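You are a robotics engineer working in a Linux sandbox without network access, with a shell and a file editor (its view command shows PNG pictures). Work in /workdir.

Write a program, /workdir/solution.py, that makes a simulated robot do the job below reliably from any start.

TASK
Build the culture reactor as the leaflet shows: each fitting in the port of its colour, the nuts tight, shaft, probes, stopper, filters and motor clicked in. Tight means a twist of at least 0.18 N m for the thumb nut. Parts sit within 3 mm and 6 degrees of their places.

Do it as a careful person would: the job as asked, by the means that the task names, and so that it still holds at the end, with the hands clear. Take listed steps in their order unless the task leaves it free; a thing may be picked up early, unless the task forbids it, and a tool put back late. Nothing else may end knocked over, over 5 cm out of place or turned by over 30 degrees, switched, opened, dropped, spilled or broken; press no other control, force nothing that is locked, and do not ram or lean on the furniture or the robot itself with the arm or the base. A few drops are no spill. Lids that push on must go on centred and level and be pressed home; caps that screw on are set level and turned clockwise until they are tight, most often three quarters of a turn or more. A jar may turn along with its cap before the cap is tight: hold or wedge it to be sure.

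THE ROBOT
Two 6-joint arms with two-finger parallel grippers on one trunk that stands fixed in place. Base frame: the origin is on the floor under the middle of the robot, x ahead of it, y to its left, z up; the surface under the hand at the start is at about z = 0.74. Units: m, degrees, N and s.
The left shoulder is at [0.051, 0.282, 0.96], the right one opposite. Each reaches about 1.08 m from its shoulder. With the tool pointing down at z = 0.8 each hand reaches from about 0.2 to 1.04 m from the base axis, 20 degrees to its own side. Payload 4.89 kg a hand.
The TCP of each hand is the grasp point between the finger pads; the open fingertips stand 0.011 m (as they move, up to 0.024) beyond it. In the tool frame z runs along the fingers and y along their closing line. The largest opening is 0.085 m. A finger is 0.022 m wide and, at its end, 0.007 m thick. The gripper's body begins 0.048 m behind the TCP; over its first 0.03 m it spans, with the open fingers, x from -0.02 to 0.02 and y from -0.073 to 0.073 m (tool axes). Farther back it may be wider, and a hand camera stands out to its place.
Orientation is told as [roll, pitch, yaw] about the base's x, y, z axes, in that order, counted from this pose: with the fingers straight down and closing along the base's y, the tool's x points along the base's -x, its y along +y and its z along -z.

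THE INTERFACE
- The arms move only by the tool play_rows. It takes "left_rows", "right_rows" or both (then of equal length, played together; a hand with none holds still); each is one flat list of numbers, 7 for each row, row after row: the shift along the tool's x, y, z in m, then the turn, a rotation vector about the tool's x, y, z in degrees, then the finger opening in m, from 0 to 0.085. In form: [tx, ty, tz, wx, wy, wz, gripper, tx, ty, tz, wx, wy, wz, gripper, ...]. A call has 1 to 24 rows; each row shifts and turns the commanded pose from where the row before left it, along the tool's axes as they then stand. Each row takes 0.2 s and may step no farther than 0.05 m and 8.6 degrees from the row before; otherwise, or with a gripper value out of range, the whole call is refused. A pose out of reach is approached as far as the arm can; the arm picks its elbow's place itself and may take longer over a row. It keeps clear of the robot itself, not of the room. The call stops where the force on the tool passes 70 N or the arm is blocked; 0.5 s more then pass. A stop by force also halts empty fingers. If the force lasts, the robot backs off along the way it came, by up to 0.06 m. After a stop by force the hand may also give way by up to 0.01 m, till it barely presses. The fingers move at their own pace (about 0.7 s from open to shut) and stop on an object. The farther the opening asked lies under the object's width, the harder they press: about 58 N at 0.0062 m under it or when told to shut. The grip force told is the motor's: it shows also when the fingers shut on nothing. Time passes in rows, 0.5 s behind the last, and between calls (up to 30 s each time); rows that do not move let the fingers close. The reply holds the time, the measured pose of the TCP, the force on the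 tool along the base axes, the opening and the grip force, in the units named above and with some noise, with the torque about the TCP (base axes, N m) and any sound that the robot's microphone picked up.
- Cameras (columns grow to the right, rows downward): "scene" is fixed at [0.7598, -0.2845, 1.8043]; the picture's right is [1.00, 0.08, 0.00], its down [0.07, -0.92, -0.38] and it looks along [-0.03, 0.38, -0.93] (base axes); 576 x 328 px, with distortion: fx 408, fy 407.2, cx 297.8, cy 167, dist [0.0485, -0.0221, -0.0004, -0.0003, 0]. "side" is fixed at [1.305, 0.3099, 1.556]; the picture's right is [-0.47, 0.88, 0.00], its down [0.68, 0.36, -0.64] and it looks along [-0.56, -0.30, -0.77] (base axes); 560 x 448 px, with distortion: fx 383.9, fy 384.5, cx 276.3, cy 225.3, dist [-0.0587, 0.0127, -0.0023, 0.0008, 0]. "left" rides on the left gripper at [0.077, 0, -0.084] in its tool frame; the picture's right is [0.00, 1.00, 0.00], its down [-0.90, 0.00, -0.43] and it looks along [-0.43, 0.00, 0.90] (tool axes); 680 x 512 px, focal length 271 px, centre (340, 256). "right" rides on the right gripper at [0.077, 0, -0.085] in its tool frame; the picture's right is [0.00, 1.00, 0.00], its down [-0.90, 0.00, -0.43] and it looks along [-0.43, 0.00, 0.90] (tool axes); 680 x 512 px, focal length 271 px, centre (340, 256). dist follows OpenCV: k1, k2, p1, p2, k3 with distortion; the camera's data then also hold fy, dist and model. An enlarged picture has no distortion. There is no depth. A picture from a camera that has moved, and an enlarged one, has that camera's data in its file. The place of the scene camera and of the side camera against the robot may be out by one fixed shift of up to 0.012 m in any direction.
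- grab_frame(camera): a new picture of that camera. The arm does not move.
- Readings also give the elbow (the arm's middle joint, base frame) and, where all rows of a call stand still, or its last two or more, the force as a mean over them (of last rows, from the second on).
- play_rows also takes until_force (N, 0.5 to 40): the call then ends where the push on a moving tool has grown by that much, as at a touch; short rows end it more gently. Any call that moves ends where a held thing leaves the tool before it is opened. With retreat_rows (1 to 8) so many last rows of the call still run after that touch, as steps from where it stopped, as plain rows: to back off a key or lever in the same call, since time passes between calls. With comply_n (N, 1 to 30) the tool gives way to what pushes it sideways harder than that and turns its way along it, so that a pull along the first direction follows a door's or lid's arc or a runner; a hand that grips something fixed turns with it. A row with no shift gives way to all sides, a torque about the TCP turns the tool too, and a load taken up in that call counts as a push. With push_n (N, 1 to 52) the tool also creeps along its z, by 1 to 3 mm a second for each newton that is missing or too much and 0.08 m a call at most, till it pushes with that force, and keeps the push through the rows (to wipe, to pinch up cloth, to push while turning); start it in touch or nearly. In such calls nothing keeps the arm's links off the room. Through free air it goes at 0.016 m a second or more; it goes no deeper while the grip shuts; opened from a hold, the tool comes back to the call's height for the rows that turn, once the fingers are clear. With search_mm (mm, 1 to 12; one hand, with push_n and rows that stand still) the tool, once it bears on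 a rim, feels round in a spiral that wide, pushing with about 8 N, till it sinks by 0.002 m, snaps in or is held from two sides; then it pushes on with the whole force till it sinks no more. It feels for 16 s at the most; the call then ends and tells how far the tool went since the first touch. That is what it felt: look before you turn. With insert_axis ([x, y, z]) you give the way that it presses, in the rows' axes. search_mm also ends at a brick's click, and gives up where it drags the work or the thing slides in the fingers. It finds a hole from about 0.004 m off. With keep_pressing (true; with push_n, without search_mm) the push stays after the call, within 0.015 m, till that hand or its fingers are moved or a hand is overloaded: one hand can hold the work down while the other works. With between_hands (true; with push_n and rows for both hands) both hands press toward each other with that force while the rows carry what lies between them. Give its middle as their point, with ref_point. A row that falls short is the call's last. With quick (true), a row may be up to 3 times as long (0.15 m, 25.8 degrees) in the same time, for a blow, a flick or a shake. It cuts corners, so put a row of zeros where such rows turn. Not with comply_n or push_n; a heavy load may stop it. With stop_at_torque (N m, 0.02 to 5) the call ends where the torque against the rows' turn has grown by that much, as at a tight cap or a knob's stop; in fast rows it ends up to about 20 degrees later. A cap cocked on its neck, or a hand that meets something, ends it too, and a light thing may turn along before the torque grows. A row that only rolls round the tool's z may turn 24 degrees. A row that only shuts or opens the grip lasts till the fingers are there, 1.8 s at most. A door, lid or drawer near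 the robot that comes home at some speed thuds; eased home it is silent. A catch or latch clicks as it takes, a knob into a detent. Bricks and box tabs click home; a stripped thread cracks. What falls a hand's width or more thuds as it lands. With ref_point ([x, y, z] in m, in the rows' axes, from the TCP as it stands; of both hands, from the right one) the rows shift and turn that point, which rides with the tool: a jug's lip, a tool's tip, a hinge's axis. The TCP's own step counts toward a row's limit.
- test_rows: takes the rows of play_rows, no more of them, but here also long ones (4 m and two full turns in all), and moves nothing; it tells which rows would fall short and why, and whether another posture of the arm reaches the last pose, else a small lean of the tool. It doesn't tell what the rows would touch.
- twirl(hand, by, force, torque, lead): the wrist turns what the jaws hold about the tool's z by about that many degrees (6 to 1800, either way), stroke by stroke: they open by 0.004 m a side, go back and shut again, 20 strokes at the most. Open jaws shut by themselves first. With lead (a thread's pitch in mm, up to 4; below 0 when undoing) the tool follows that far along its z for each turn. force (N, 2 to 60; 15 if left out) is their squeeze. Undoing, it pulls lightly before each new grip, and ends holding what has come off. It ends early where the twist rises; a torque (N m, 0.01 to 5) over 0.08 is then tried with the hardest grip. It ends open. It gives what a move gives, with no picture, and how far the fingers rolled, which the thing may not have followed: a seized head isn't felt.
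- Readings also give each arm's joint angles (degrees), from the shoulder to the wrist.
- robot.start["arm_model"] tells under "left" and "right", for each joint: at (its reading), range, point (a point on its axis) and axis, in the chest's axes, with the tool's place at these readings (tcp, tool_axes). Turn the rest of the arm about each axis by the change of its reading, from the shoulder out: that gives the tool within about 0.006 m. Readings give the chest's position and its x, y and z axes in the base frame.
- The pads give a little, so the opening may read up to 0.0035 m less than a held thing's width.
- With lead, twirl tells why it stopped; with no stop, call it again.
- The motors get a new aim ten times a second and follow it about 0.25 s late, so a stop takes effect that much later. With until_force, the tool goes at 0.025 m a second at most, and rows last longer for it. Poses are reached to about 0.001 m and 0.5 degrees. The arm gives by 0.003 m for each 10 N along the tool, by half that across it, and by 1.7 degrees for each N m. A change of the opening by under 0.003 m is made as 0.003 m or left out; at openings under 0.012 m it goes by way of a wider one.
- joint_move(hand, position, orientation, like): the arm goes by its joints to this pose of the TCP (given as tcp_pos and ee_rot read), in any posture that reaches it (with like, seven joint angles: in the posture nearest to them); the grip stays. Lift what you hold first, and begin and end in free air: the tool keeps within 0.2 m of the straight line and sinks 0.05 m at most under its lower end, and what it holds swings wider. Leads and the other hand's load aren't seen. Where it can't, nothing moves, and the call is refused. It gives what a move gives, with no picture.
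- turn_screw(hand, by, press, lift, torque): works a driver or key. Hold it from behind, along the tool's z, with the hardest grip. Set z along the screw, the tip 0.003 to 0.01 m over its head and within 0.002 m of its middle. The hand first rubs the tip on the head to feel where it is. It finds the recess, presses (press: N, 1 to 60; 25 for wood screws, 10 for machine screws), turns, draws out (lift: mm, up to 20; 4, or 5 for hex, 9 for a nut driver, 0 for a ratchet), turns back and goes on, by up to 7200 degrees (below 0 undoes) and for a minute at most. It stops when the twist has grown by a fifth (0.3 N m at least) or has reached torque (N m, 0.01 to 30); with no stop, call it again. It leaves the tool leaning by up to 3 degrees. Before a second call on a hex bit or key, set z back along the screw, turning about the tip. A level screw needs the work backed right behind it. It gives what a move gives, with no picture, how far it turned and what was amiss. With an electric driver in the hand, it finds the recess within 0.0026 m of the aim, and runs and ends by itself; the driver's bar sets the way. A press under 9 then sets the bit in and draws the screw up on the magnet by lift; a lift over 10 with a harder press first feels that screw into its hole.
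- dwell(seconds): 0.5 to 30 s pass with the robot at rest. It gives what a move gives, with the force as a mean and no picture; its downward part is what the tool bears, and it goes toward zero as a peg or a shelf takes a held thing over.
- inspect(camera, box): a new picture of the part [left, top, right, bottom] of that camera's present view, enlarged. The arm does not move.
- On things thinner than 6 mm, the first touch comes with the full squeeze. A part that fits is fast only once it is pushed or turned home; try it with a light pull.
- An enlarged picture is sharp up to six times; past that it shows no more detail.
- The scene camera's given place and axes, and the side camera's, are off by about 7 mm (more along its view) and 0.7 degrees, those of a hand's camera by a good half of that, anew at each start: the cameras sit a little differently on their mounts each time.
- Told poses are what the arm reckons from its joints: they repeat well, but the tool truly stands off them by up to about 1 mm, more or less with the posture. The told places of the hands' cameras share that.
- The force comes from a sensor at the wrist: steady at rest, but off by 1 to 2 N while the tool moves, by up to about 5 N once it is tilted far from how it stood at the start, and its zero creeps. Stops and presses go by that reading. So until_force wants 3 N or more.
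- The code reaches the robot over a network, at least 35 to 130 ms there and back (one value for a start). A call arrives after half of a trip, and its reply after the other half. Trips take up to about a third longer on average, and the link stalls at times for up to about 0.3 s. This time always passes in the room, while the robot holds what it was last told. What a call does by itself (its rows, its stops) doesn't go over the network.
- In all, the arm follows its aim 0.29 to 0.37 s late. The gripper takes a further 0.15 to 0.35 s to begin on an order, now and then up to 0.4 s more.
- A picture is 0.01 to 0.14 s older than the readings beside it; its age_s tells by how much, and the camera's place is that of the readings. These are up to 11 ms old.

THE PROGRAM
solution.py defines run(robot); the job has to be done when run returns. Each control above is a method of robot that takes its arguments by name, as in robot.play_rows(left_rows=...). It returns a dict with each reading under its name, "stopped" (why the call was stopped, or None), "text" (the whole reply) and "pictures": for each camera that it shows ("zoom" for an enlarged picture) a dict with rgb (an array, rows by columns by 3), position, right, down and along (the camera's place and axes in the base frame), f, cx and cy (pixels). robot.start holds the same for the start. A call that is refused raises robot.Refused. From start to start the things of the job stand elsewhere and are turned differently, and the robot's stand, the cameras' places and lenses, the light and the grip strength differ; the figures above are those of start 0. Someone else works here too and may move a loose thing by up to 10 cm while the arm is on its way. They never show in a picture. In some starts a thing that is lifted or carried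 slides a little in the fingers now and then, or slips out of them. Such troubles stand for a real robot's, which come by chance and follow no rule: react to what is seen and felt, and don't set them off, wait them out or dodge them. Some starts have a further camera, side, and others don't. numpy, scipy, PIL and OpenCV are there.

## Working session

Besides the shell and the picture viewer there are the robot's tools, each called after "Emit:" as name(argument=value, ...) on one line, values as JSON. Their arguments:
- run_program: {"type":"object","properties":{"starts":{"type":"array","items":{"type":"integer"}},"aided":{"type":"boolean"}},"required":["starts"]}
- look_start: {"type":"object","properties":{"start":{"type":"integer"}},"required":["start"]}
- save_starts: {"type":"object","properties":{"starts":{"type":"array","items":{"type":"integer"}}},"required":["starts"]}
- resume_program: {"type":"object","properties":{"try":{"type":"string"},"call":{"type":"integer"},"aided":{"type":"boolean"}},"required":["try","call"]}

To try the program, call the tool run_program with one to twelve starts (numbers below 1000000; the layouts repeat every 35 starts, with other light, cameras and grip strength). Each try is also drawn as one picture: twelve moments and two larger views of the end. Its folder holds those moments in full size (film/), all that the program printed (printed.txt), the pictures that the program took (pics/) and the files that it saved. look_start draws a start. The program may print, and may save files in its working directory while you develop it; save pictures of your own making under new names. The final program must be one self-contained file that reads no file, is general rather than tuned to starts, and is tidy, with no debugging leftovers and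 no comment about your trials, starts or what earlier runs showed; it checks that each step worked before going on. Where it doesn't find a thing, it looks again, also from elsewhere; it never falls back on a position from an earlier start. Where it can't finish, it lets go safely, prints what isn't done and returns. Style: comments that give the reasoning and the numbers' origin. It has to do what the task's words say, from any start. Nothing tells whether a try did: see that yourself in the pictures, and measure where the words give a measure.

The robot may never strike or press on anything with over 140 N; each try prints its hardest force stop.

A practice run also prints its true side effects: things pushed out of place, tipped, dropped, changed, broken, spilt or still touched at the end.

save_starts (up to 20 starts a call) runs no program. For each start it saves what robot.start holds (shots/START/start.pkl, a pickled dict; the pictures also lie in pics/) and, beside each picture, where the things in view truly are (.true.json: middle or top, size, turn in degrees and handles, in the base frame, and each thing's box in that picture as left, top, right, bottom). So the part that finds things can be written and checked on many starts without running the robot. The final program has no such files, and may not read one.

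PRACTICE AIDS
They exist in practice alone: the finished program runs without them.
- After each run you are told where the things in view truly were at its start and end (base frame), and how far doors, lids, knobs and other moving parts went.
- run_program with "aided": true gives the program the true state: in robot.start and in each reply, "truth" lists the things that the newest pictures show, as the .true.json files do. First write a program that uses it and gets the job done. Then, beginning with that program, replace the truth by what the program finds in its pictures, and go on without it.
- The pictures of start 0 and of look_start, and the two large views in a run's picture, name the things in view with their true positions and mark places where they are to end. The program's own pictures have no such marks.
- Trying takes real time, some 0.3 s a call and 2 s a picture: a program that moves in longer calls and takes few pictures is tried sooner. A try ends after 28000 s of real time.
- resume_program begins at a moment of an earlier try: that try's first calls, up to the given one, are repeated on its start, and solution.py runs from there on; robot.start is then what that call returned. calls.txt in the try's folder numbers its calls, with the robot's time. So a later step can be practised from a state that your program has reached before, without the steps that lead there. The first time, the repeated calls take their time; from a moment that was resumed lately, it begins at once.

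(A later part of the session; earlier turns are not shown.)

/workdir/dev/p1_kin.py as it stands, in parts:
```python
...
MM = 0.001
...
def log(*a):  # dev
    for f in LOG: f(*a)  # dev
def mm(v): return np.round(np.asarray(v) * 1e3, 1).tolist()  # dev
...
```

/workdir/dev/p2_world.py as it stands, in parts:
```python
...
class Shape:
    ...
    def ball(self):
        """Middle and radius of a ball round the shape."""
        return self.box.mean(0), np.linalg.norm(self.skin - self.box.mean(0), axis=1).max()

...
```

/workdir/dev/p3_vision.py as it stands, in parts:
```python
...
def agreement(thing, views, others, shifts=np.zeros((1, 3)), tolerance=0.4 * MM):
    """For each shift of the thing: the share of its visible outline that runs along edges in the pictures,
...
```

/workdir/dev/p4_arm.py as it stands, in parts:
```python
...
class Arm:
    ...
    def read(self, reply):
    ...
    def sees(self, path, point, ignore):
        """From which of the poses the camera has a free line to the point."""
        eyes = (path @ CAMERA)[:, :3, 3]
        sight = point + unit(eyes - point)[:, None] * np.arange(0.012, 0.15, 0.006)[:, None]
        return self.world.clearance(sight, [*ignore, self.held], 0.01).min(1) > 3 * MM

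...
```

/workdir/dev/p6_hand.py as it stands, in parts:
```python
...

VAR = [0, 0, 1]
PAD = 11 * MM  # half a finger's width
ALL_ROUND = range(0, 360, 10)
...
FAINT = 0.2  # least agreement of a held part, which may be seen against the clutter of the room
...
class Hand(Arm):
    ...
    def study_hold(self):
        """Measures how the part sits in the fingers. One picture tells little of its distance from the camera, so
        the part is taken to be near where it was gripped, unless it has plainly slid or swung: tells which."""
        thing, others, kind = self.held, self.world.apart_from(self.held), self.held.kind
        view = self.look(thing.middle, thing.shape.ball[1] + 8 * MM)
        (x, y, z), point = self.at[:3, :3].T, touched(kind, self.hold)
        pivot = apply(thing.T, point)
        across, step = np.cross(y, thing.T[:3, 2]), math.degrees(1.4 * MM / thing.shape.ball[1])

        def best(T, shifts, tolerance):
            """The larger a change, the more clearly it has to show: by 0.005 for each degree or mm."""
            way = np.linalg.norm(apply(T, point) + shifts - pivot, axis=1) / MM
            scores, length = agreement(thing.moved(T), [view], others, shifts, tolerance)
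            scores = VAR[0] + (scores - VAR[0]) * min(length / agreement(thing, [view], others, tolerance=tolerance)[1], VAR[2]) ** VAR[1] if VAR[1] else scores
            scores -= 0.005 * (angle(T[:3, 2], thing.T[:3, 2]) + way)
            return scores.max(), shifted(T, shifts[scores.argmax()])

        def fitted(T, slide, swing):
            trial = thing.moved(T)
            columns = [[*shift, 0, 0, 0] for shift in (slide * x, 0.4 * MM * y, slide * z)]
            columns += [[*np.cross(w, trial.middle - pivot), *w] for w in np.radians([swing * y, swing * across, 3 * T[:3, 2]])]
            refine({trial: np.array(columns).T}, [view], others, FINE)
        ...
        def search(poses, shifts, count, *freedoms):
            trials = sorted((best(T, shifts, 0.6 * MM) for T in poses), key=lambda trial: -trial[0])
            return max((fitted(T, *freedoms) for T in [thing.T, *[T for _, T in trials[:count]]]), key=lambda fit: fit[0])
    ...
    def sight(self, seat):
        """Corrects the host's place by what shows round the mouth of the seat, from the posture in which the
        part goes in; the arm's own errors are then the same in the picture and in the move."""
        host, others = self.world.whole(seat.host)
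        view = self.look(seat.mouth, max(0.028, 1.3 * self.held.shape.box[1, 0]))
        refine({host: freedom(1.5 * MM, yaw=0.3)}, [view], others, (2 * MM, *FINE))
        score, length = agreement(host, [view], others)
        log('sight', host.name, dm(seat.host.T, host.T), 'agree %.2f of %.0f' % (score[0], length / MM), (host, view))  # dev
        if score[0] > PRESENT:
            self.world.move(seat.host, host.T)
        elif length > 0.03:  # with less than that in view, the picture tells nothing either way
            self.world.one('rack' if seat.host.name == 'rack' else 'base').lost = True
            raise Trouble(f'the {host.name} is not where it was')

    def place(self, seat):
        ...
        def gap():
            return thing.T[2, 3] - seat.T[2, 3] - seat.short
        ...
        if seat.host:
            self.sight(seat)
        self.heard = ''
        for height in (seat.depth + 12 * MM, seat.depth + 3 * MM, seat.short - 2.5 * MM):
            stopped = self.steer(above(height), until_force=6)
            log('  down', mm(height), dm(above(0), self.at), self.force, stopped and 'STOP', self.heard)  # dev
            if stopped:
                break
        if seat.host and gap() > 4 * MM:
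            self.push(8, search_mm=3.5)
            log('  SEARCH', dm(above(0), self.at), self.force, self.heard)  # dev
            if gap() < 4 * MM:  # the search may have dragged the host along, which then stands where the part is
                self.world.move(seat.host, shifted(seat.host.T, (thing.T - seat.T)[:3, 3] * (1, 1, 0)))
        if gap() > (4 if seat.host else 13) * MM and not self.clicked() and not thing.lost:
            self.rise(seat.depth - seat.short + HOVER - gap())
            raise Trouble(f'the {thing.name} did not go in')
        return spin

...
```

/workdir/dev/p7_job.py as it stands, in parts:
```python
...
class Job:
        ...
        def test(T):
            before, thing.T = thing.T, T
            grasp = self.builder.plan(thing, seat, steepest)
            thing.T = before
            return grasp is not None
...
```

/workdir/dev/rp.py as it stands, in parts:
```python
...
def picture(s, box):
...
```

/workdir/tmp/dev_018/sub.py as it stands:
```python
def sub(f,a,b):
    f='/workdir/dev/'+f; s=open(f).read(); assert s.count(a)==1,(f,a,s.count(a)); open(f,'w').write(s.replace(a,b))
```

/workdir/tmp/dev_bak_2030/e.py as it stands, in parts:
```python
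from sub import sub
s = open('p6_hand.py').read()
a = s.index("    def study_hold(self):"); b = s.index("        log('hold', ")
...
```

```bash
cd /workdir/dev; cat > t62.py <<'EOF'
import glob, re
for f in sorted(glob.glob('/workdir/log/0[234]*/log.txt')):
    L = open(f).read().split('\n'); st = ''
    for i, l in enumerate(L):
        if '== stage' in l: st = ' '.join(l.split()[3:6])
        if 'SEARCH' in l:
            d = next(x for x in L[i::-1] if ' down ' in x); g = re.search(r'\(\[(.*?)\]', d)[1]; e = re.search(r'\(\[(.*?)\]', l)[1]
            print(f.split('/')[-2], st, '| stop', g, '| after', e, '|', 'TROUBLE' in ' '.join(L[i:i + 4]))
EOF
./py t62.py
```

```text
026_start1 7 thumb nut | stop -0.4, 0.6, 14.5 | after -1.0, 1.6, 5.3 | False
026_start1 10 blanking stopper | stop 0.9, 0.3, 10.9 | after 0.8, 0.5, 0.6 | False
026_start21 8 thumb nut | stop 0.5, 0.1, 14.0 | after -0.1, 0.5, 5.8 | False
026_start21 10 blanking stopper | stop 0.6, -0.0, 11.3 | after -0.0, -0.5, 1.0 | False
026_start24 5 head plate | stop -0.2, -0.1, 35.2 | after -1.5, -1.8, -0.1 | False
026_start31 1 stirrer shaft | stop 0.2, 0.1, 18.0 | after 0.9, -1.1, 17.6 | True
026_start31 1 stirrer shaft | stop 0.3, -0.1, 17.9 | after -1.8, -0.7, 17.3 | True
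026_start31 1 stirrer shaft | stop -0.2, -0.4, 31.5 | after -2.0, -0.3, 31.0 | True
026_start31 1 stirrer shaft | stop -0.0, 0.0, 8.3 | after -2.7, -0.5, -10.0 | False
030_start41 3 spacer sleeve | stop 0.6, 0.6, 81.3 | after 0.2, 0.4, 7.1 | False
035_start111 10 blanking stopper | stop 0.5, -0.1, 10.9 | after 0.1, 0.8, -0.1 | False
035_start119 6 thumb nut | stop 0.0, -0.6, 14.4 | after -0.3, -1.4, 5.9 | False
035_start121 10 blanking stopper | stop -0.0, -0.1, 10.5 | after 0.1, -0.4, 0.9 | False
035_start122 3 spacer sleeve | stop 0.6, -0.5, 80.8 | after -0.2, 0.1, 7.7 | False
035_start127 10 blanking stopper | stop 0.0, 0.4, 10.7 | after -0.6, -0.1, 0.4 | False
035_start130 3 spacer sleeve | stop -0.1, 0.5, 81.4 | after -0.2, -0.2, 6.6 | False
041_start140 4 plastic impeller | stop 0.4, -0.5, 61.0 | after -0.7, -1.1, -0.2 | False
041_start147 10 blanking stopper | stop -0.2, -0.3, 11.6 | after -1.3, 0.7, 1.0 | False
041_start148 3 spacer sleeve | stop 0.5, -0.1, 80.9 | after -0.0, 0.3, 6.8 | False
041_start159 6 thumb nut | stop 0.4, -0.2, 14.2 | after -0.4, 0.2, 5.6 | False
041_start161 10 blanking stopper | stop -0.2, 0.5, 10.9 | after -0.2, 1.9, 0.8 | False
041_start167 5 head plate | stop 0.1, 0.0, 35.5 | after -1.6, 0.1, -0.2 | False
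043_start172 5 head plate | stop -0.2, 0.1, 35.8 | after 0.2, 0.3, -0.0 | False
043_start172 8 thumb nut | stop -0.1, -0.4, 14.0 | after -0.4, -0.1, 6.0 | False
043_start172 9 drive coupling | stop 0.4, -0.0, 11.4 | after -0.7, -0.4, 0.1 | False
043_start172 10 blanking stopper | stop 0.5, -0.1, 10.6 | after 0.5, -0.7, 0.6 | False
043_start175 9 drive coupling | stop 0.9, 0.0, 10.8 | after -0.8, 0.5, -0.6 | False
043_start175 14 vent condenser | stop 0.3, 0.2, 37.2 | after -0.3, 0.5, -1.0 | False
044_start173 4 plastic impeller | stop 0.7, 0.2, 61.3 | after 0.1, -0.1, -0.1 | False
```

```bash
cd /workdir/dev; cat > e1.py <<'EOF'
from sub import sub
sub('p6_hand.py', "VAR = [0, 0, 1]\n", "")
sub('p6_hand.py', """            scores = VAR[0] + (scores - VAR[0]) * min(length / agreement(thing, [view], others, tolerance=tolerance)[1], VAR[2]) ** VAR[1] if VAR[1] else scores
""", """            scores = FAINT + (scores - FAINT) * math.sqrt(length / expected)
""")
sub('p6_hand.py', """math.degrees(1.4 * MM / thing.shape.ball[1])

        def best(T, shifts, tolerance):
            \"\"\"The larger a change, the more clearly it has to show: by 0.005 for each degree or mm.\"\"\"
""", """math.degrees(1.4 * MM / thing.shape.ball[1])
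        expected = max(agreement(thing, [view], others)[1], 0.02)

        def best(T, shifts, tolerance):
            \"\"\"The larger a change, the more clearly it has to show: by 0.005 for each degree or mm. Seen end-on, a rod
            fits whatever its true tilt, so a pose counts for less the less of its outline it puts to the test.\"\"\"
""")
sub('p6_hand.py', """        if seat.host and gap() > 4 * MM:
""", """        # A slide of up to 10 mm along the part's own axis hardly shows in a picture. A part that meets the mouth stops
        # 3.5 mm past it, on its chamfer; one that has gone more than twice as far is in the hole.
        allowed = np.clip(seat.depth - seat.short - 8 * MM, 4 * MM, 10 * MM) if seat.host else 13 * MM
        if seat.host and gap() > allowed:
""")
sub('p6_hand.py', "            if gap() < 4 * MM:  # the search", "            if gap() < allowed:  # the search")
sub('p6_hand.py', "        if gap() > (4 if seat.host else 13) * MM and not", "        if gap() > allowed and not")
sub('p6_hand.py', """        elif length > 0.03:  # with less than that in view, the picture tells nothing either way
""", """        elif length > 0.03 and self.sees(self.at[None], seat.mouth, [seat.host])[0]:  # else too little is in view to tell
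""")
EOF
./py e1.py; diff /workdir/tmp/p6_before.py p6_hand.py; cat t7.py fake.py
```

```text
258a259
>         expected = max(agreement(thing, [view], others)[1], 0.02)
261c262,263
<             """The larger a change, the more clearly it has to show: by 0.005 for each degree or mm."""
---
>             """The larger a change, the more clearly it has to show: by 0.005 for each degree or mm. Seen end-on, a rod
>             fits whatever its true tilt, so a pose counts for less the less of its outline it puts to the test."""
263c265,266
<             scores = agreement(thing.moved(T), [view], others, shifts, tolerance)[0]
---
>             scores, length = agreement(thing.moved(T), [view], others, shifts, tolerance)
>             scores = FAINT + (scores - FAINT) * math.sqrt(length / expected)
302c305
<         elif length > 0.03:  # with less than that in view, the picture tells nothing either way
---
>         elif length > 0.03 and self.sees(self.at[None], seat.mouth, [seat.host])[0]:  # else too little is in view to tell
334c337,340
<         if seat.host and gap() > 4 * MM:
---
>         # A slide of up to 10 mm along the part's own axis hardly shows in a picture. A part that meets the mouth stops
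>         # 3.5 mm past it, on its chamfer; one that has gone more than twice as far is in the hole.
>         allowed = np.clip(seat.depth - seat.short - 8 * MM, 4 * MM, 10 * MM) if seat.host else 13 * MM
>         if seat.host and gap() > allowed:
337c343
<             if gap() < 4 * MM:  # the search may have dragged the host along, which then stands where the part is
---
>             if gap() < allowed:  # the search may have dragged the host along, which then stands where the part is
339c345
<         if gap() > (4 if seat.host else 13) * MM and not self.clicked() and not thing.lost:
---
>         if gap() > allowed and not self.clicked() and not thing.lost:
"""offline planning check on a saved survey: which parts can go in directly, which need relocation"""
import os; os.environ['OMP_NUM_THREADS'] = os.environ['OPENBLAS_NUM_THREADS'] = '1'
from dv import *
from p7_job import *
import p1_kin, builtins, io, contextlib
from fake import Fake
cv2.setNumThreads(1)
def stock(s):
    job = Job(Fake(s)); w = job.world
    try: state, w.bench = pickle.load(open('/workdir/data/s_%d.pkl' % s, 'rb'))
    except FileNotFoundError:
        V, arms = load(s); find_big_things(V, w); find_small_parts(V, w, [])
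        state = [(t.name, t.T, t.lost, t.carrier and w.things.index(t.carrier)) for t in w.things]; pickle.dump((state, w.bench), open('/workdir/data/s_%d.pkl' % s, 'wb'))
    for t, (n, T, lost, c) in zip(w.things, state): t.T, t.lost, t.carrier = T, lost, None if c is None else w.things[c]
    return job
class Blank:
    def __init__(s, arm): s.arm = arm
def dry(job):
    H = Hand
    H.picture = lambda s, box: Blank(s); H.fit = lambda s, t, *a: (t.moved(t.T), 1); H.accept = lambda s, *a: None; H.study_hold = lambda s: None; H.sight = lambda s, seat: None; H.confirm = lambda s, *a: None; H.clicked = lambda s: s.heard == 'x'
    def mb(s, yaws):
        h, b = s.use(s.builder), s.base; top = b.T[:3, 3] + .11 * UP
        for k, y in enumerate(yaws): h.peer(b, top, .1, (.19, .28)[k % 2], bearing(top - h.linkage.foot) + y, (25, 10)[k % 2])
    Job.measure_base = mb; Job.find_lost = lambda s: None
    pick, press = H.pick, H.press
    def pk(s, t, g, v): s.robot.width = t.kind.width; return pick(s, t, g, v)
    def pr(s, t): press(s, t); s.heard = 'x'
    steer = H.steer
    def sr(s, T, **k): return steer(s, T, **k) or k.get('until_force') == 5
    if not hasattr(H, 'patched'): H.steer = sr; H.tighten = lambda s, n, f=H.tighten: (setattr(s.robot, 'width', .026), f(s, n)); H.pick = pk; H.press = pr; H.patched = 1
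    with contextlib.redirect_stdout(io.StringIO()):
        for st in job.stages(): st()
        job.builder.park()
if __name__ == '__main__':
    import p7_job; p7_job.ATTEMPTS = 2
    for s in map(int, sys.argv[1:]):
        job = stock(s); out = [t.name + ' LOST' for t in job.world.things if t.lost]; t0 = time.process_time()
        p1_kin.LOG[:] = [lambda *a: out.append(' '.join(map(str, (a[1][:5], a[2][5:]) if a[0] == 'pick' else ('MOVE', a[1][:5], a[2][0], a[4][5:]) if a[0] == 'relocate' else a))) if a[0] in ('relocate', 'draw', 'TROUBLE') or a[0] == 'pick' and a[2] != 'lean 0' else None]
        try: dry(job)
        except Trouble as e: out.append('FAIL ' + str(e))
        print(s, job.builder.side, 'cpu %.0f rows %d' % (time.process_time() - t0, job.builder.robot.n), ' | '.join(out), flush=True)
"""stub robot: checks row limits and reach only"""
import pickle
from p1_kin import *
class Fake:
    class Refused(Exception): pass
    def __init__(s, start=0):
        s.start = pickle.load(open('/workdir/shots/%d/start.pkl' % start, 'rb')); s.r = {k: v for k, v in s.start.items() if k != 'pictures'}; s.r['stopped'] = None; s.r['text'] = ''
        s.T = {h: pose(s.r[h + '_tcp_pos'], Rotation.from_euler('xyz', s.r[h + '_ee_rot'], degrees=True).as_matrix() @ FINGERS_DOWN) for h in ('left', 'right')}; s.n = 0; s.width = 0
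    def play_rows(s, **k):
        if 'stop_at_torque' in k: return dict(s.r, stopped='torque')
        for h, sg in (('left', 1), ('right', -1)):
            if h + '_rows' in k:
                rows = np.reshape(k[h + '_rows'], (-1, 7)); assert 1 <= len(rows) <= 24
                for r in rows:
                    assert np.linalg.norm(r[:3]) <= .05 and np.linalg.norm(r[3:6]) <= (24 if np.abs(r[[0, 1, 2, 3, 4]]).max() == 0 else 8.6) and 0 <= r[6] <= .085, r
                    s.T[h] = s.T[h] @ pose(r[:3], Rotation.from_rotvec(r[3:6], degrees=True).as_matrix()); s.n += 1
                    q = Linkage((.06, .42 * sg, .96)).joints(s.T[h])[0][0]; assert q[2] > .1 and abs(q[5]) < 2.97, q
                s.r[h + '_tcp_pos'] = s.T[h][:3, 3]; s.r[h + '_ee_rot'] = Rotation.from_matrix(s.T[h][:3, :3] @ FINGERS_DOWN).as_euler('xyz', degrees=True); s.r[h + '_opening'] = r[6] or s.width; s.r[h + '_wrist_torque'] = [0, 0, 0 if r[6] else .5]
        return dict(s.r)
    def inspect(s, camera, box): return dict(pictures=dict(zoom=s.start['pictures'][camera]))
    def twirl(s, **k): return dict(s.r, stopped='torque')
```

```bash
cd /workdir/dev; ls; wc -l p*.py; diff <(cat /workdir/solution.py) /workdir/tmp/cand_045.py && echo same
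```

```text
__pycache__
bak1
build.py
c1.py
c2.py
c3.py
c4.py
d_survey.py
devrun.py
dv.py
e.py
e1.py
e2.py
e3.py
e4.py
e5.py
e6.py
e7.py
ed.py
ed1.py
exp1.py
exp2.py
exp3.py
exp4.py
fake.py
head.txt
last.sh
lib0.py
lib1.py
map.py
mont.py
old_p6.txt
old_p7.txt
p1_kin.py
p2_world.py
p3_vision.py
p4_arm.py
p5_survey.py
p6_hand.py
p7_job.py
py
rep.sh
rp.py
showlog.py
side.py
sub.py
t1.py
t10.py
t11.py
t12.py
t13.py
t14.py
t15.py
t16.py
t17.py
t18.py
t19.py
t2.py
t20.py
t21.py
t22.py
t23.py
t24.py
t25.py
t26.py
t27.py
t28.py
t29.py
t3.py
t30.py
t31.py
t32.py
t33.py
t34.py
t35.py
t36.py
t37.py
t38.py
t4.py
t40.py
t41.py
t42.py
t43.py
t44.py
t45.py
t46.py
t47.py
t48.py
t49.py
t5.py
t50.py
t51.py
t52.py
t53.py
t54.py
t55.py
t56.py
t57.py
t58.py
t59.py
t6.py
t60.py
t61.py
t62.py
t7.py
t8.py
t9.py
tr.py
vis0.py
   179 p1_kin.py
   492 p2_world.py
   210 p3_vision.py
   233 p4_arm.py
   360 p5_survey.py
   533 p6_hand.py
   491 p7_job.py
  2498 total
same
```

```bash
cd /workdir/dev; cat p6_hand.py
```

```text
from p5_survey import *


# ---------------------------------------------------------------- handling one part

PAD = 11 * MM  # half a finger's width
ALL_ROUND = range(0, 360, 10)
LEANS = (0, 12, 22, 30, 38, 45, 52, 60, 75, 90, 105, 120)  # between the fingers and the part's axis
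HOVER = 30 * MM  # how high over its seat's mouth a part waits while it is looked at
FINE = (1.2 * MM, 0.6 * MM, 0.3 * MM)  # distances over which edges are sought in close pictures
TWIST = 0.18  # N m: what the task calls tight
FAINT = 0.2  # least agreement of a held part, which may be seen against the clutter of the room
PRESENT = 0.3  # least agreement of a part that is really there; a bare bench gives about 0.1
CLEAR = 0.45  # below this, a part that is there may still lie otherwise than thought


class Seat:
    """Where a part belongs: its pose in the host's frame (no host: the bench), how far it slides in, and how
    far short of the end the hand lets go of it."""

    def __init__(self, host, local, depth=0, short=0):
        self.host, self.local, self.depth, self.short = host, local, depth * MM, short * MM

    @property
    def T(self):
        return self.host.T @ self.local if self.host else self.local

    @property
    def mouth(self):
        return self.T[:3, 3] + self.depth * UP


def grasps(thing, steepest):
    """Poses of the hand in the part's frame, those most nearly along its axis first, and the part's frames to
    try them in: all round if it stands, else those that have the hand more or less on top."""
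    kind, lying = thing.kind, 25 < thing.tilt < 155
    lows, flip = kind.lying if lying else kind.lows, np.eye(4)
    frames = spins(thing.T, bearing(-thing.T[2, :3]) + np.array([0, -8, 8, -15, 15, -22, 22, -30, 30]) if lying else ALL_ROUND)
    if thing.tilt >= 155:  # on its head, it is taken from the other end
        lows, flip = [5 * MM], pose(kind.length * UP, turn((0, 1, 0), 180))
    closed, floor = hand_shape(round(kind.width / MM) + 1), thing.foot[2] + 2 * MM
    for lean, low in itertools.product(LEANS, lows):
        sin, cos = math.sin(math.radians(lean)), abs(math.cos(math.radians(lean)))
        # How far the pads' leading corner passes the axis. On a lying part the tips have to stay off the bench,
        # and a shallow grasp lets the hand roll toward one finger.
        passes = [PAD * cos + 12 * MM * sin]
        if lying:
            spare = apply(frames[0], (12 * MM * sin, 0, low + PAD * sin))[2] - floor
            spare -= PAD * abs(math.cos(math.radians(lean - thing.tilt + 90)))
            deepest = passes[0] + min(spare, 0) / math.sin(math.radians(thing.tilt))
            passes = [deepest] * bool(deepest > 2 * MM) + [4 * MM] * bool(deepest > 5.5 * MM)
            passes += [7 * MM] * bool(deepest < 5.5 * MM and thing.perched)  # where it juts out over an edge
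        for beyond, axes in itertools.product(passes, [hand_axes(180, -lean), hand_axes(0, lean)][:2 if lean else 1]):
            grasp = flip @ pose((beyond - PAD * cos, 0, low + PAD * sin) - tip_length(kind.width) * axes[:, 2], axes)
            x, _, z = apply(inverse(grasp), kind.core).T
            borne = ((np.abs(x) < PAD) & (z < tip_length(kind.width) - 1 * MM)).sum()  # mm of it between the pads
            clear = closed.distance(apply(inverse(grasp), kind.shape.skin), MM).min() > 0
            if borne >= 4 and clear and angle(grasp[:3, 2], -UP) < steepest + 1:
                yield frames, grasp


def touched(kind, hold):
    """The point of a held part's axis that is nearest to the middle of the pads."""
    return apply(inverse(hold), (tip_length(kind.width) - 8 * MM) * UP) * UP


def way_out(thing):
    """How far a part must be lifted straight up; out of a hole and past its neighbours, that is 125 mm."""
    if thing.tilt < 25:
        return 0.125 if thing.name in RACK or thing.foot[2] > TABLE + 0.015 else LIFT
    return 0.125 if thing.middle[2] > TABLE + 0.03 else LIFT


class Hand(Arm):
    def __init__(self, *basics):
        super().__init__(*basics)
        self.worked = []  # the parts that it has pressed on, or turned in vain
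        self.misses = 0  # how often it has set out to put in the part that it holds

    # ---- choosing grasps

    def stances(self, frames, grasp, opening, rise, thing, point=None, least=TIGHT):
        """Those of the part's frames in which the hand can take up the grasp and rise from it, best first:
        with more room, a free sight of the point, and less turning of the wrist."""
        if not len(frames):
            return
        poses = frames @ grasp
        joints, able = self.linkage.joints(poses)
        able &= self.linkage.joints(raised(poses, rise))[1] & (poses[:, 2, 2] < -0.45)
        for T in self.shunned:
            able &= (np.abs(poses - T)[:, :3, :3] > 0.25).any((1, 2)) | (np.abs(poses - T)[:, :2, 3] > 0.01).any(1)
        if not able.any():
            return
        frames, poses, joints = frames[able], poses[able], joints[able]
        room = self.room(poses, opening, [thing])
        merit = np.minimum(room, 8 * MM) - 0.5 * MM * np.abs(joints[:, 5] - self.linkage.joints(self.aim)[0][0, 5])
        merit -= 1 * MM * (np.abs(joints[:, 5]) > 2.7) + 1 * MM * (joints[:, 2] < 0.35)  # near the joints' ends
        if point is not None:
            merit += 3 * MM * self.sees(raised(poses, rise), point, [thing])
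        for k in np.argsort(-merit):
            if room[k] > least and self.open_above(poses[k], opening, [thing], least):
                yield frames[k]

    def stance(self, *conditions, **more):
        return next(self.stances(*conditions, **more), None)

    def takes(self, thing, steepest=180):
        """The grasps in which the hand can take the part from where it is."""
        least = TIGHT / 2 if thing.perched else TIGHT  # the tips have to come close to what it lies on
        for frames, grasp in grasps(thing, steepest):
            starts = self.stances(frames, grasp, thing.kind.width + SLACK, way_out(thing), thing, thing.middle, least)
            for frame in itertools.islice(starts, None if thing.kind.keyed else 1):
                yield inverse(thing.T) @ frame @ grasp

    def puts(self, thing, grasp, seat, least=TIGHT):
        """The part's frame at the seat in which the hand can best let go of it, or None."""
        frames = spins(raised(seat.T, seat.short), [0] if thing.kind.keyed else ALL_ROUND)
        rise = seat.depth - seat.short + HOVER
        return self.stance(frames, grasp, thing.kind.width + RELEASE, rise, thing, seat.mouth, least)

    def plan(self, thing, seat, steepest):
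        """A grasp that serves both where the part is and at the seat, or None."""
        return next((grasp for grasp in self.takes(thing, steepest) if self.puts(thing, grasp, seat) is not None), None)

    # ---- taking a part

    def miss(self, thing, why):
        """Gives up on the part's place, and on that of the rack or holder that it stood in."""
        thing.lost = True
        if thing.carrier and not thing.carrier.kind and thing.carrier.name != 'base':
            thing.carrier.lost = True
        raise Trouble(why)

    def fit(self, thing, views, poses, reach):
        """Fits a part that rests somewhere to close pictures, and gives it with its agreement. It may lean a little
        where it stands in a hole, and pictures from two postures may disagree by a good millimetre."""
        others, shifts = self.world.apart_from(thing), shift_grid(1.5 * MM * (len(views) - 1), 0.4 * MM)
        seen = fit_part(thing.name, poses, views, others, reach)
        refine({seen: freedom(2 * MM, 0.2 * MM, 3, 0.7 if thing.carrier else 0)}, views, others, FINE)
        return seen, agreement(seen, views[-1:], others, shifts)[0].max() * credible(seen, views, others)

    def reconsider(self, thing, views, seen, score):
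        """The fit, or a better one if the part plainly rests in another way than thought."""
        if thing.carrier or thing.kind.keyed:
            return seen, score
        other, better = self.fit(thing, views, poses_on(thing.foot, thing.kind, thing.kind.rests), 12 * MM)
        log('  rests %.2f %.2f' % (score, better), 'differ %.0f' % angle(other.T[:3, 2], seen.T[:3, 2]))  # dev
        margin = 0.01 if 45 < seen.tilt < 135 and 45 < other.tilt < 135 else 0.04  # a filter's two ends differ little
        if seen.T[2, 2] * other.T[2, 2] < -0.9:  # seen end-on, both ways up fit: the one that explains more edges is it
            old, new = (evidence(fit, views, self.world.apart_from(thing)) for fit in (seen, other))
            margin = -0.1 if new > 1.15 * abs(old) else margin
        return (other, better) if better > score + margin else (seen, score)

    def accept(self, thing, seen, score, view):
        log('fit', thing.name, mm(seen.middle), 'by', mm(seen.middle - thing.middle), 'tilt %.1f' % seen.tilt, 'agree %.2f' % score, (seen, view))  # dev
        if score < PRESENT:
            self.miss(thing, f'the {thing.name} is not where it was')
        thing.T = seen.T

    def examine(self, thing):
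        """Measures the part from above, and gives the picture. End-on, a rod looks much like the hole that it
        stands in, so it is seen from a slant."""
        radius, kind = thing.shape.ball[1], thing.kind
        view = self.peer(thing, thing.middle, radius + 14 * MM, radius + 0.16, slant=30 if thing.carrier else 10)
        yaws = (-4, 0, 4) if kind.keyed or thing.tilt > 5 else range(0, kind.period or 1, 15)
        poses = [pose(thing.middle, turn(UP, yaw)) @ pose(-thing.middle) @ thing.T for yaw in yaws]
        seen, score = self.fit(thing, [view], poses, (6 if thing.carrier else 12) * MM)
        seen, score = self.reconsider(thing, [view], seen, score)
        if thing.carrier or kind.keyed or not PRESENT / 2 < score < CLEAR or not self.scrutinise([thing], thing.foot):
            self.accept(thing, seen, score, view)
        return view

    def scrutinise(self, things, place):
        """Looks at the place from three sides for any of the parts, resting or else leaning in any way on what
        is there. Tells whether it found one."""
        others, yaw = self.world.apart_from(*things), bearing(place - self.linkage.foot)
        reach = max(22 * MM, *[thing.kind.length / 2 + 8 * MM for thing in things])
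        radius = reach + max(thing.shape.ball[1] for thing in things)
        views = [self.peer(things[0], place + 0.015 * UP, radius, 0.15 + radius, yaw + aside, 25) for aside in (0, 110, -110)]
        levels = [shelf[0, 2] for shelf in self.world.shelves() if abs(shelf[0, 2] - place[2]) < 0.05
                  and cv2.pointPolygonTest(cv2.convexHull(shelf[:, :2].astype(np.float32)), place[:2], True) > -reach]
        best = 0, None, None
        for leaning in (False, True):
            for thing, z in itertools.product({t.name: t for t in things}.values(), levels):
                tilts = range(8, 180, 8 if thing.shape.ball[1] > 0.03 else 16) if leaning else thing.kind.rests
                seen = fit_part(thing.name, poses_on((*place[:2], z), thing.kind, tilts), views, others, reach, leaning)
                refine({seen: freedom(1 * MM, 1 * MM * leaning, 3, 3 * leaning)}, views, others, FINE)
                score = loose_agreement(seen, views, others, 1 * MM) * credible(seen, views, others)
                log('  scrutiny', thing.name, leaning, mm(seen.middle), 'tilt %.0f agree %.2f' % (seen.tilt, score))  # dev
                best = max(best, (score - 0.03 * leaning, thing, seen), key=lambda trial: trial[0])
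            if best[0] > CLEAR + 0.1:
                break
        score, thing, seen = best
        log('scrutinised', mm(place), '%.2f' % score, *[(seen, view) for view in views if seen])  # dev
        if score > CLEAR - 0.05:
            thing.T, thing.carrier, thing.lost = seen.T, None, False
        return score > CLEAR - 0.05

    def close_on(self, thing):
        self.move(grip=0, still=2)
        if not thing.kind.narrowest - 3 * MM < self.opening < thing.kind.width + 1 * MM:  # the pads give a little
            log('  opening', mm(self.opening))  # dev
            self.move(grip=thing.kind.width + SLACK, still=1)
            self.rise(0.04)
            self.miss(thing, f'the fingers did not close on the {thing.name} as they should')

    def pick(self, thing, grasp, view):
        kind = thing.kind
        self.shunned.append(thing.T @ grasp)
        self.go(raised(thing.T @ grasp, 0.04), grip=kind.width + SLACK)
        views = [view, self.look(thing.middle, thing.shape.ball[1] + 6 * MM)]
        axis, (seen, score) = thing.T[:3, 2], self.fit(thing, views, [thing.T], 3 * MM)
        if score < CLEAR + 0.15:
            seen, score = self.reconsider(thing, views, seen, score)
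        self.accept(thing, seen, score, views[1])
        if angle(axis, thing.T[:3, 2]) > 15 or np.linalg.norm((thing.T @ grasp - self.shunned[-1])[:3, 3]) > 8 * MM:
            self.shunned.pop()
            raise Trouble(f'the {thing.name} lies otherwise than thought')
        if any(self.steer(raised(thing.T @ grasp, height), until_force=7) for height in (12 * MM, 0)):
            if not thing.perched or (self.at - thing.T @ grasp)[2, 3] > 2 * MM:  # else it was only what the part lies on
                self.rise(0.04)
                self.miss(thing, f'the fingers met something on their way to the {thing.name}')
            self.play([raised(self.at, 0.5 * MM)])
        self.close_on(thing)
        log('grip', mm(self.opening), dm(thing.T @ grasp, self.at), self.force)  # dev
        # The pads centre the part between them and lay its axis along their faces.
        hold = inverse(self.at) @ thing.T
        square = Rotation.align_vectors([hold[:3, 2] * (1, 0, 1)], [hold[:3, 2]])[0].as_matrix()
        rotation, point = square @ hold[:3, :3], touched(kind, hold)
        self.hold = pose(apply(hold, point) * (1, 0, 1) - rotation @ point, rotation)
        self.held, self.heard, self.misses, thing.carrier = thing, '', 0, None
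        self.shunned.clear()
        self.lift(way_out(thing))

    def lift(self, height):
        """Lifts the held part straight up or, from under something, after the shortest sidestep that frees it."""
        start, ways = raised(self.aim, 3 * MM), []
        for length, way in [(0, 0), *itertools.product((5, 10, 20, 40, 70), range(0, 360, 20))] * (15 < self.held.tilt < 165):
            aside = shifted(start, length * MM * heading(way))
            path = np.concatenate([line(start, aside), line(aside, raised(aside, height))])
            ways.append((self.laden_room(path, self.opening).min() - length * MM / 100, aside))
            if ways[-1][0] > -1 * MM:
                break
        if len(ways) > 1:
            log('  sidestep', dm(start, max(ways, key=lambda way: way[0])[1])[0], mm([ways[0][0], max(w[0] for w in ways)]))  # dev
            self.play([start, max(ways, key=lambda way: way[0])[1]], step=0.005, until_force=10)
        self.rise(height)

    # ---- putting it in
< truncated lines 250-288 >
..., view))  # dev
        thing.lost = max(slid[0], kept[0]) < FAINT
        if not thing.lost:
            thing.T = (slid if changed else kept)[1]
            self.hold = inverse(self.at) @ thing.T
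        return changed and not thing.lost

    def sight(self, seat):
        """Corrects the host's place by what shows round the mouth of the seat, from the posture in which the
        part goes in; the arm's own errors are then the same in the picture and in the move."""
        host, others = self.world.whole(seat.host)
        view = self.look(seat.mouth, max(0.028, 1.3 * self.held.shape.box[1, 0]))
        refine({host: freedom(1.5 * MM, yaw=0.3)}, [view], others, (2 * MM, *FINE))
        score, length = agreement(host, [view], others)
        log('sight', host.name, dm(seat.host.T, host.T), 'agree %.2f of %.0f' % (score[0], length / MM), (host, view))  # dev
        if score[0] > PRESENT:
            self.world.move(seat.host, host.T)
        elif length > 0.03 and self.sees(self.at[None], seat.mouth, [seat.host])[0]:  # else too little is in view to tell
            self.world.one('rack' if seat.host.name == 'rack' else 'base').lost = True
            raise Trouble(f'the {host.name} is not where it was')

    def place(self, seat):
        """Takes the held part to the seat and slides it in as far as a light push goes. Gives its turn there."""
        thing = self.held
        self.misses += 1

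        def above(height):
            return raised(seat.T @ spin @ inverse(self.hold), height)

        def gap():
            return thing.T[2, 3] - seat.T[2, 3] - seat.short
        for _ in range(2):
            frame = self.puts(thing, inverse(self.hold), seat, least=0.5 * MM)
            if frame is None:
                raise Trouble(f'the {thing.name} cannot be put in as it is held')
            spin = inverse(raised(seat.T, seat.short)) @ frame
            self.go(above(seat.depth + HOVER))
            if not self.study_hold():
                break
        if seat.host and thing.lost:
            raise Trouble(f'the {thing.name} has slid far in the fingers')
        if seat.host:
            self.sight(seat)
        self.heard = ''
        for height in (seat.depth + 12 * MM, seat.depth + 3 * MM, seat.short - 2.5 * MM):
            stopped = self.steer(above(height), until_force=6)
            log('  down', mm(height), dm(above(0), self.at), self.force, stopped and 'STOP', self.heard)  # dev
            if stopped:
                break
        # A slide of up to 10 mm along the part's own axis hardly shows in a picture. A part that meets the mouth stops
        # 3.5 mm past it, on its chamfer; one that has gone more than twice as far is in the hole.
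        allowed = np.clip(seat.depth - seat.short - 8 * MM, 4 * MM, 10 * MM) if seat.host else 13 * MM
        if seat.host and gap() > allowed:
            self.push(8, search_mm=3.5)
            log('  SEARCH', dm(above(0), self.at), self.force, self.heard)  # dev
            if gap() < allowed:  # the search may have dragged the host along, which then stands where the part is
                self.world.move(seat.host, shifted(seat.host.T, (thing.T - seat.T)[:3, 3] * (1, 1, 0)))
        if gap() > allowed and not self.clicked() and not thing.lost:
            self.rise(seat.depth - seat.short + HOVER - gap())
            raise Trouble(f'the {thing.name} did not go in')
        return spin

    def push(self, newtons, path=(), **options):
        """Pushes straight down, then eases off: the arm gives by 0.3 mm a newton, so its aim is that much too deep."""
        down = [float(value) for value in -self.aim[2, :3]]
        if not self.play(path, still=0 if len(path) else 8, push_n=newtons, insert_axis=down, **options):
            log('    pushed', self.force)  # dev
            self.aim = raised(self.at, -0.3 * MM * newtons)
            self.play([self.at])

    def release(self, seat, spin):
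        thing, self.held = self.held, None
        self.move(grip=thing.kind.width + RELEASE, still=1)
        thing.T, thing.carrier, thing.kind = seat.T @ spin, seat.host, KINDS[thing.name]
        self.rise(0.045)

    def clicked(self):
        return 'snap' in self.heard or 'click' in self.heard

    def press(self, thing):
        """Presses on the part's top with shut fingertips, harder each time, till it clicks. Push fits take up
        to 45 N by the task's description."""
        grasp = pose((0, 0, thing.kind.length + tip_length(0)), FINGERS_DOWN)
        frame = self.stance(spins(thing.T, ALL_ROUND), grasp, 0, 0.02, thing)
        if frame is None:
            raise Trouble(f'the top of the {thing.name} cannot be reached')
        top = frame @ grasp
        self.go(raised(top, 0.02), grip=0)
        self.steer(raised(top, 8 * MM))
        if not self.steer(raised(top, -5 * MM), until_force=5):
            self.rise(0.04)
            self.miss(thing, f'the top of the {thing.name} was not felt')
        log('  touch', dm(top, self.at), self.force, self.heard)  # dev
        for newtons in (20, 35, 50):
            if not self.clicked():
                self.push(newtons)
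                log('  press', newtons, dm(top, self.at), self.force, self.heard)  # dev
        self.worked.append(thing)
        self.rise(0.03)
        self.move(grip=thing.kind.width + RELEASE, still=1)

    def confirm(self, thing, seat):
        """Makes sure by a picture that the part sits in its seat. Failing that it also looks from the side, and
        then at the seat's mouth, where the part may have stuck."""
        radius, others, views = max(0.025, 1.2 * thing.shape.box[1, 0]), self.world.apart_from(thing), []
        for height, aside in ((0, False), (0, True), (seat.depth - 8 * MM, True)):
            T, yaw = raised(thing.T, height), bearing(-self.aim[:3, 0]) + 90
            top = apply(T, (0, 0, thing.kind.length - 8 * MM))
            views.append(self.peer(thing, top, radius, 0.16, yaw, slant=30) if aside else self.look(top, radius))
            shifts = (np.arange(-2 * MM, seat.depth + 2 * MM, 0.5 * MM) - height)[:, None] * UP
            poses = spins(T, range(0, thing.kind.period % 360 or 1, 10))
            seen = thing.moved(best_poses(thing, poses, views, others, shifts, 0.6 * MM)[0])
            refine({seen: freedom(0.5 * MM, 1 * MM, 2, 3 if height else 0.5)}, views, others, FINE)
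            score, length = agreement(seen, views, others)
            log('confirm', thing.name, mm(seen.T[:3, 3] - seat.T[:3, 3]), 'agree %.2f' % score[0], mm(length), (seen, views[-1]))  # dev
            if score[0] > PRESENT and seen.T[2, 3] - seat.T[2, 3] < 2.5 * MM:
                return
            if aside and score[0] > PRESENT:
                thing.T, thing.carrier = seen.T, None
                raise Trouble(f'the {thing.name} sits {(seen.T - seat.T)[2, 3] / MM:.0f} mm too high')
        thing.lost = True
        raise Trouble(f'the {thing.name} is not in its seat')

    # ---- the nuts, and things that have to be slid

    def tighten(self, nut):
        """Screws the nut down in strokes of the wrist, with the tool's axis on the stud."""
        grasp = pose((0, 0, 7 * MM + tip_length(nut.kind.width)), FINGERS_DOWN)
        opening = nut.kind.width + 8 * MM
        start = nut.T @ grasp
        roll = math.degrees(self.linkage.joints(start)[0][0, 5])
        sweep = spins(start, roll + np.arange(-156, 157, 12))  # clockwise, from one end of the joint to the other
        clear = self.linkage.joints(sweep)[1] & (self.room(sweep, opening, [nut, nut.carrier]) > TIGHT)
        runs = [list(run) for free, run in itertools.groupby(range(len(sweep)), lambda k: clear[k]) if free]
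        sweep = sweep[max(runs, key=len, default=[])]
        if len(sweep) < 5:
            raise Trouble('there is no room to turn the thumb nut')
        self.go(raised(sweep[0], 0.025), grip=opening)
        if any(self.steer(raised(sweep[0], height), until_force=7) for height in (12 * MM, 0)):
            self.rise(0.04)
            self.miss(nut, 'the fingers met something on their way to the thumb nut')

        def reached():
            return np.abs(sweep[:, :3, 0] - self.aim[:3, 0]).sum(1).argmin()

        def rolls():
            """The sweep about the tool's z as it now stands: only rows that do nothing but roll may turn 24 degrees."""
            return spins(self.aim, 12 * (np.arange(len(sweep)) - reached()))
        # Fast strokes run it down till it drags on the gasket. From there it is turned step by step, till the
        # twist has three times read half as much again as what counts as tight; in the grip it jitters by 0.05.
        snug, proofs = False, 0
        for _ in range(math.ceil(9 * 360 / 12 / (len(sweep) - 1))):  # the thread is 6 turns long
            idle = self.torque[2]
            self.close_on(nut)
            snug = snug or self.play(rolls()[1:], degrees=23.9, stop_at_torque=0.1)
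            twists = []  # dev
            for T in rolls()[reached() + 1:]:
                self.move([T], degrees=23.9, still=2)
                proofs += self.torque[2] - idle > 1.5 * TWIST
                twists.append('%.2f' % (self.torque[2] - idle))  # dev
                if proofs == 3:
                    break
            log('  stroke', len(sweep), mm(self.opening), dm(nut.T @ grasp, self.at)[0], *twists)  # dev
            self.move(grip=opening, still=1)
            if proofs == 3:
                break
            self.move(rolls()[:reached()][::-1], degrees=23.9, still=2)
        self.rise(0.04)
        if proofs < 3:
            self.worked.append(nut)
            if self.worked.count(nut) % 2 == 0:  # after three times the thread's length it has not bitten, and comes off
                nut.carrier = None
            raise Trouble('the thumb nut did not get tight')

    def drag(self, base, shift):
        """Slides the base over the bench by its vessel's wall, at its leading side so that it does not swing round."""
        wall, opening = (VESSEL_OUTSIDE + VESSEL_INSIDE) / 2 * MM, 22 * MM
        grips = [(frame, pose((wall, 0, VESSEL_TOP * MM), hand_axes(yaw))) for frame in spins(base.T, ALL_ROUND) for yaw in (90, -90)]
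        for frame, grasp in sorted(grips, key=lambda grip: -grip[0][:3, 0] @ shift):
            ends = (frame, None), (shifted(frame, shift), base)
            if all(self.stance(end[None], grasp, opening, 0.04, ignore) is not None for end, ignore in ends):
                break
        else:
            raise Trouble('the base cannot be gripped')
        self.go(raised(frame @ grasp, 0.04), grip=opening)
        if any(self.steer(raised(frame @ grasp, height), until_force=7) for height in (0.026, 0)):
            self.rise(0.04)
            self.miss(base, 'the fingers met something on their way to the base')
        self.move(grip=0, still=2)
        before = self.at[:3, 3]
        self.play([shifted(self.aim, shift)], step=0.005, until_force=35)  # it slides at about 13 N
        log('drag', mm(shift), mm(self.at[:3, 3] - before), mm(self.opening), self.force)  # dev
        self.world.move(base, shifted(base.T, (self.at[:3, 3] - before) * (1, 1, 0)))
        self.aim = self.at
        self.move(grip=opening, still=3)
        self.rise(0.04)

    def pull(self, plate, shift):
        """Slides the head plate over the bench with shut fingertips pressed on its leading edge, which is some
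        60 mm nearer than its boss. Tells whether there was a way to."""
        edge = apply(plate.T, PLATE_TOP * MM * UP) + 0.056 * unit(shift)
        for lean, side in itertools.product(LEANS[:8], (1, -1)):
            axes = hand_axes(90 - 90 * side, lean * side)
            grasp = pose(PAD * math.sin(math.radians(lean)) * UP - tip_length(0) * axes[:, 2], axes)
            for frame in self.stances(spins(pose(edge), ALL_ROUND), grasp, 0, 0.02, plate):
                path = line(frame @ grasp, shifted(frame @ grasp, shift))
                if self.linkage.reaches(path) and self.room(path, 0, [plate]).min() > TIGHT and self.open_above(path[-1], 0, [plate]):
                    self.go(raised(frame @ grasp, 0.02), grip=0)
                    self.steer(raised(frame @ grasp, 8 * MM))
                    self.steer(raised(frame @ grasp, -3 * MM), until_force=5)
                    self.push(12, [shifted(self.aim, shift)], step=0.005)  # four times the plate's weight
                    self.rise(0.03)
                    plate.lost = True
                    return True
        return False

    def shove(self, thing, shift):
        """Pushes a part that cannot be gripped where it lies: with a finger's flat back, or with both fingers
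        a little apart, so that it stays before them. Where something stands close by, the fingers may meet the
        part off its middle or near its top. Tells whether there was a way to."""
        way, opening = unit(shift), min(thing.kind.width / 3, 9 * MM)
        side, body, half = np.cross(UP, way), thing.skin - thing.foot, 7.5 * MM + opening / 2
        corners = np.array(list(itertools.product((-PAD, 0, PAD), (-half, 0, half), [tip_length(opening)])))
        slants = sorted(itertools.product((0, 20, -20, 40, -40), (0, 20, -20, 35, -35)), key=lambda slant: math.hypot(*slant))
        axes = np.array([pose(rotation=hand_axes(bearing(way) + yaw, *slant)) for slant in slants for yaw in (0, 180, 90, 270)])
        tips = corners @ axes[:, :3, :3].transpose(0, 2, 1)
        axes[:, :3, 3] = -np.c_[tips[:, 4, :2], tips[..., 2].min(1)]
        for height, aside, back in itertools.product((4 * MM, body[:, 2].max() - 3.5 * MM), (0, 7 * MM, -7 * MM), (0.018, 0.032)):
            met = body[(np.abs(body @ side - aside) < 14 * MM) & (body[:, 2] > height)]
            if not len(met):
                continue
            starts = shifted(axes, thing.foot + ((met @ way).min() - back) * way + aside * side + height * UP)
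            starts = starts[self.linkage.joints(starts)[1] & (self.world.clearance(tips + starts[:, None, :3, 3], [], 0.01).min(1) > TIGHT)]
            for start in starts[self.room(starts, opening) > TIGHT][:8] if len(starts) else ():
                path = line(start, shifted(start, shift + (back - PAD) * way))
                if (self.linkage.reaches(path) and self.room(path, opening, [thing]).min() > TIGHT
                        and self.open_above(start, opening) and self.open_above(path[-1], opening, [thing])):
                    self.go(raised(start, 0.04), grip=opening)
                    if not self.steer(start, until_force=7):
                        self.play(path, step=0.005, until_force=7)
                    log('shoved', thing.name, mm(shift), mm([height, aside, back]), 'slant %.0f' % angle(-start[:3, 2], UP), dm(start, self.at)[0])  # dev
                    thing.T = shifted(thing.T, max((self.at - start)[:3, 3] @ way - back + PAD, 0) * way)
                    self.play([shifted(self.aim, -4 * MM * way)])
                    self.rise(0.04)
                    return True
        return False
```

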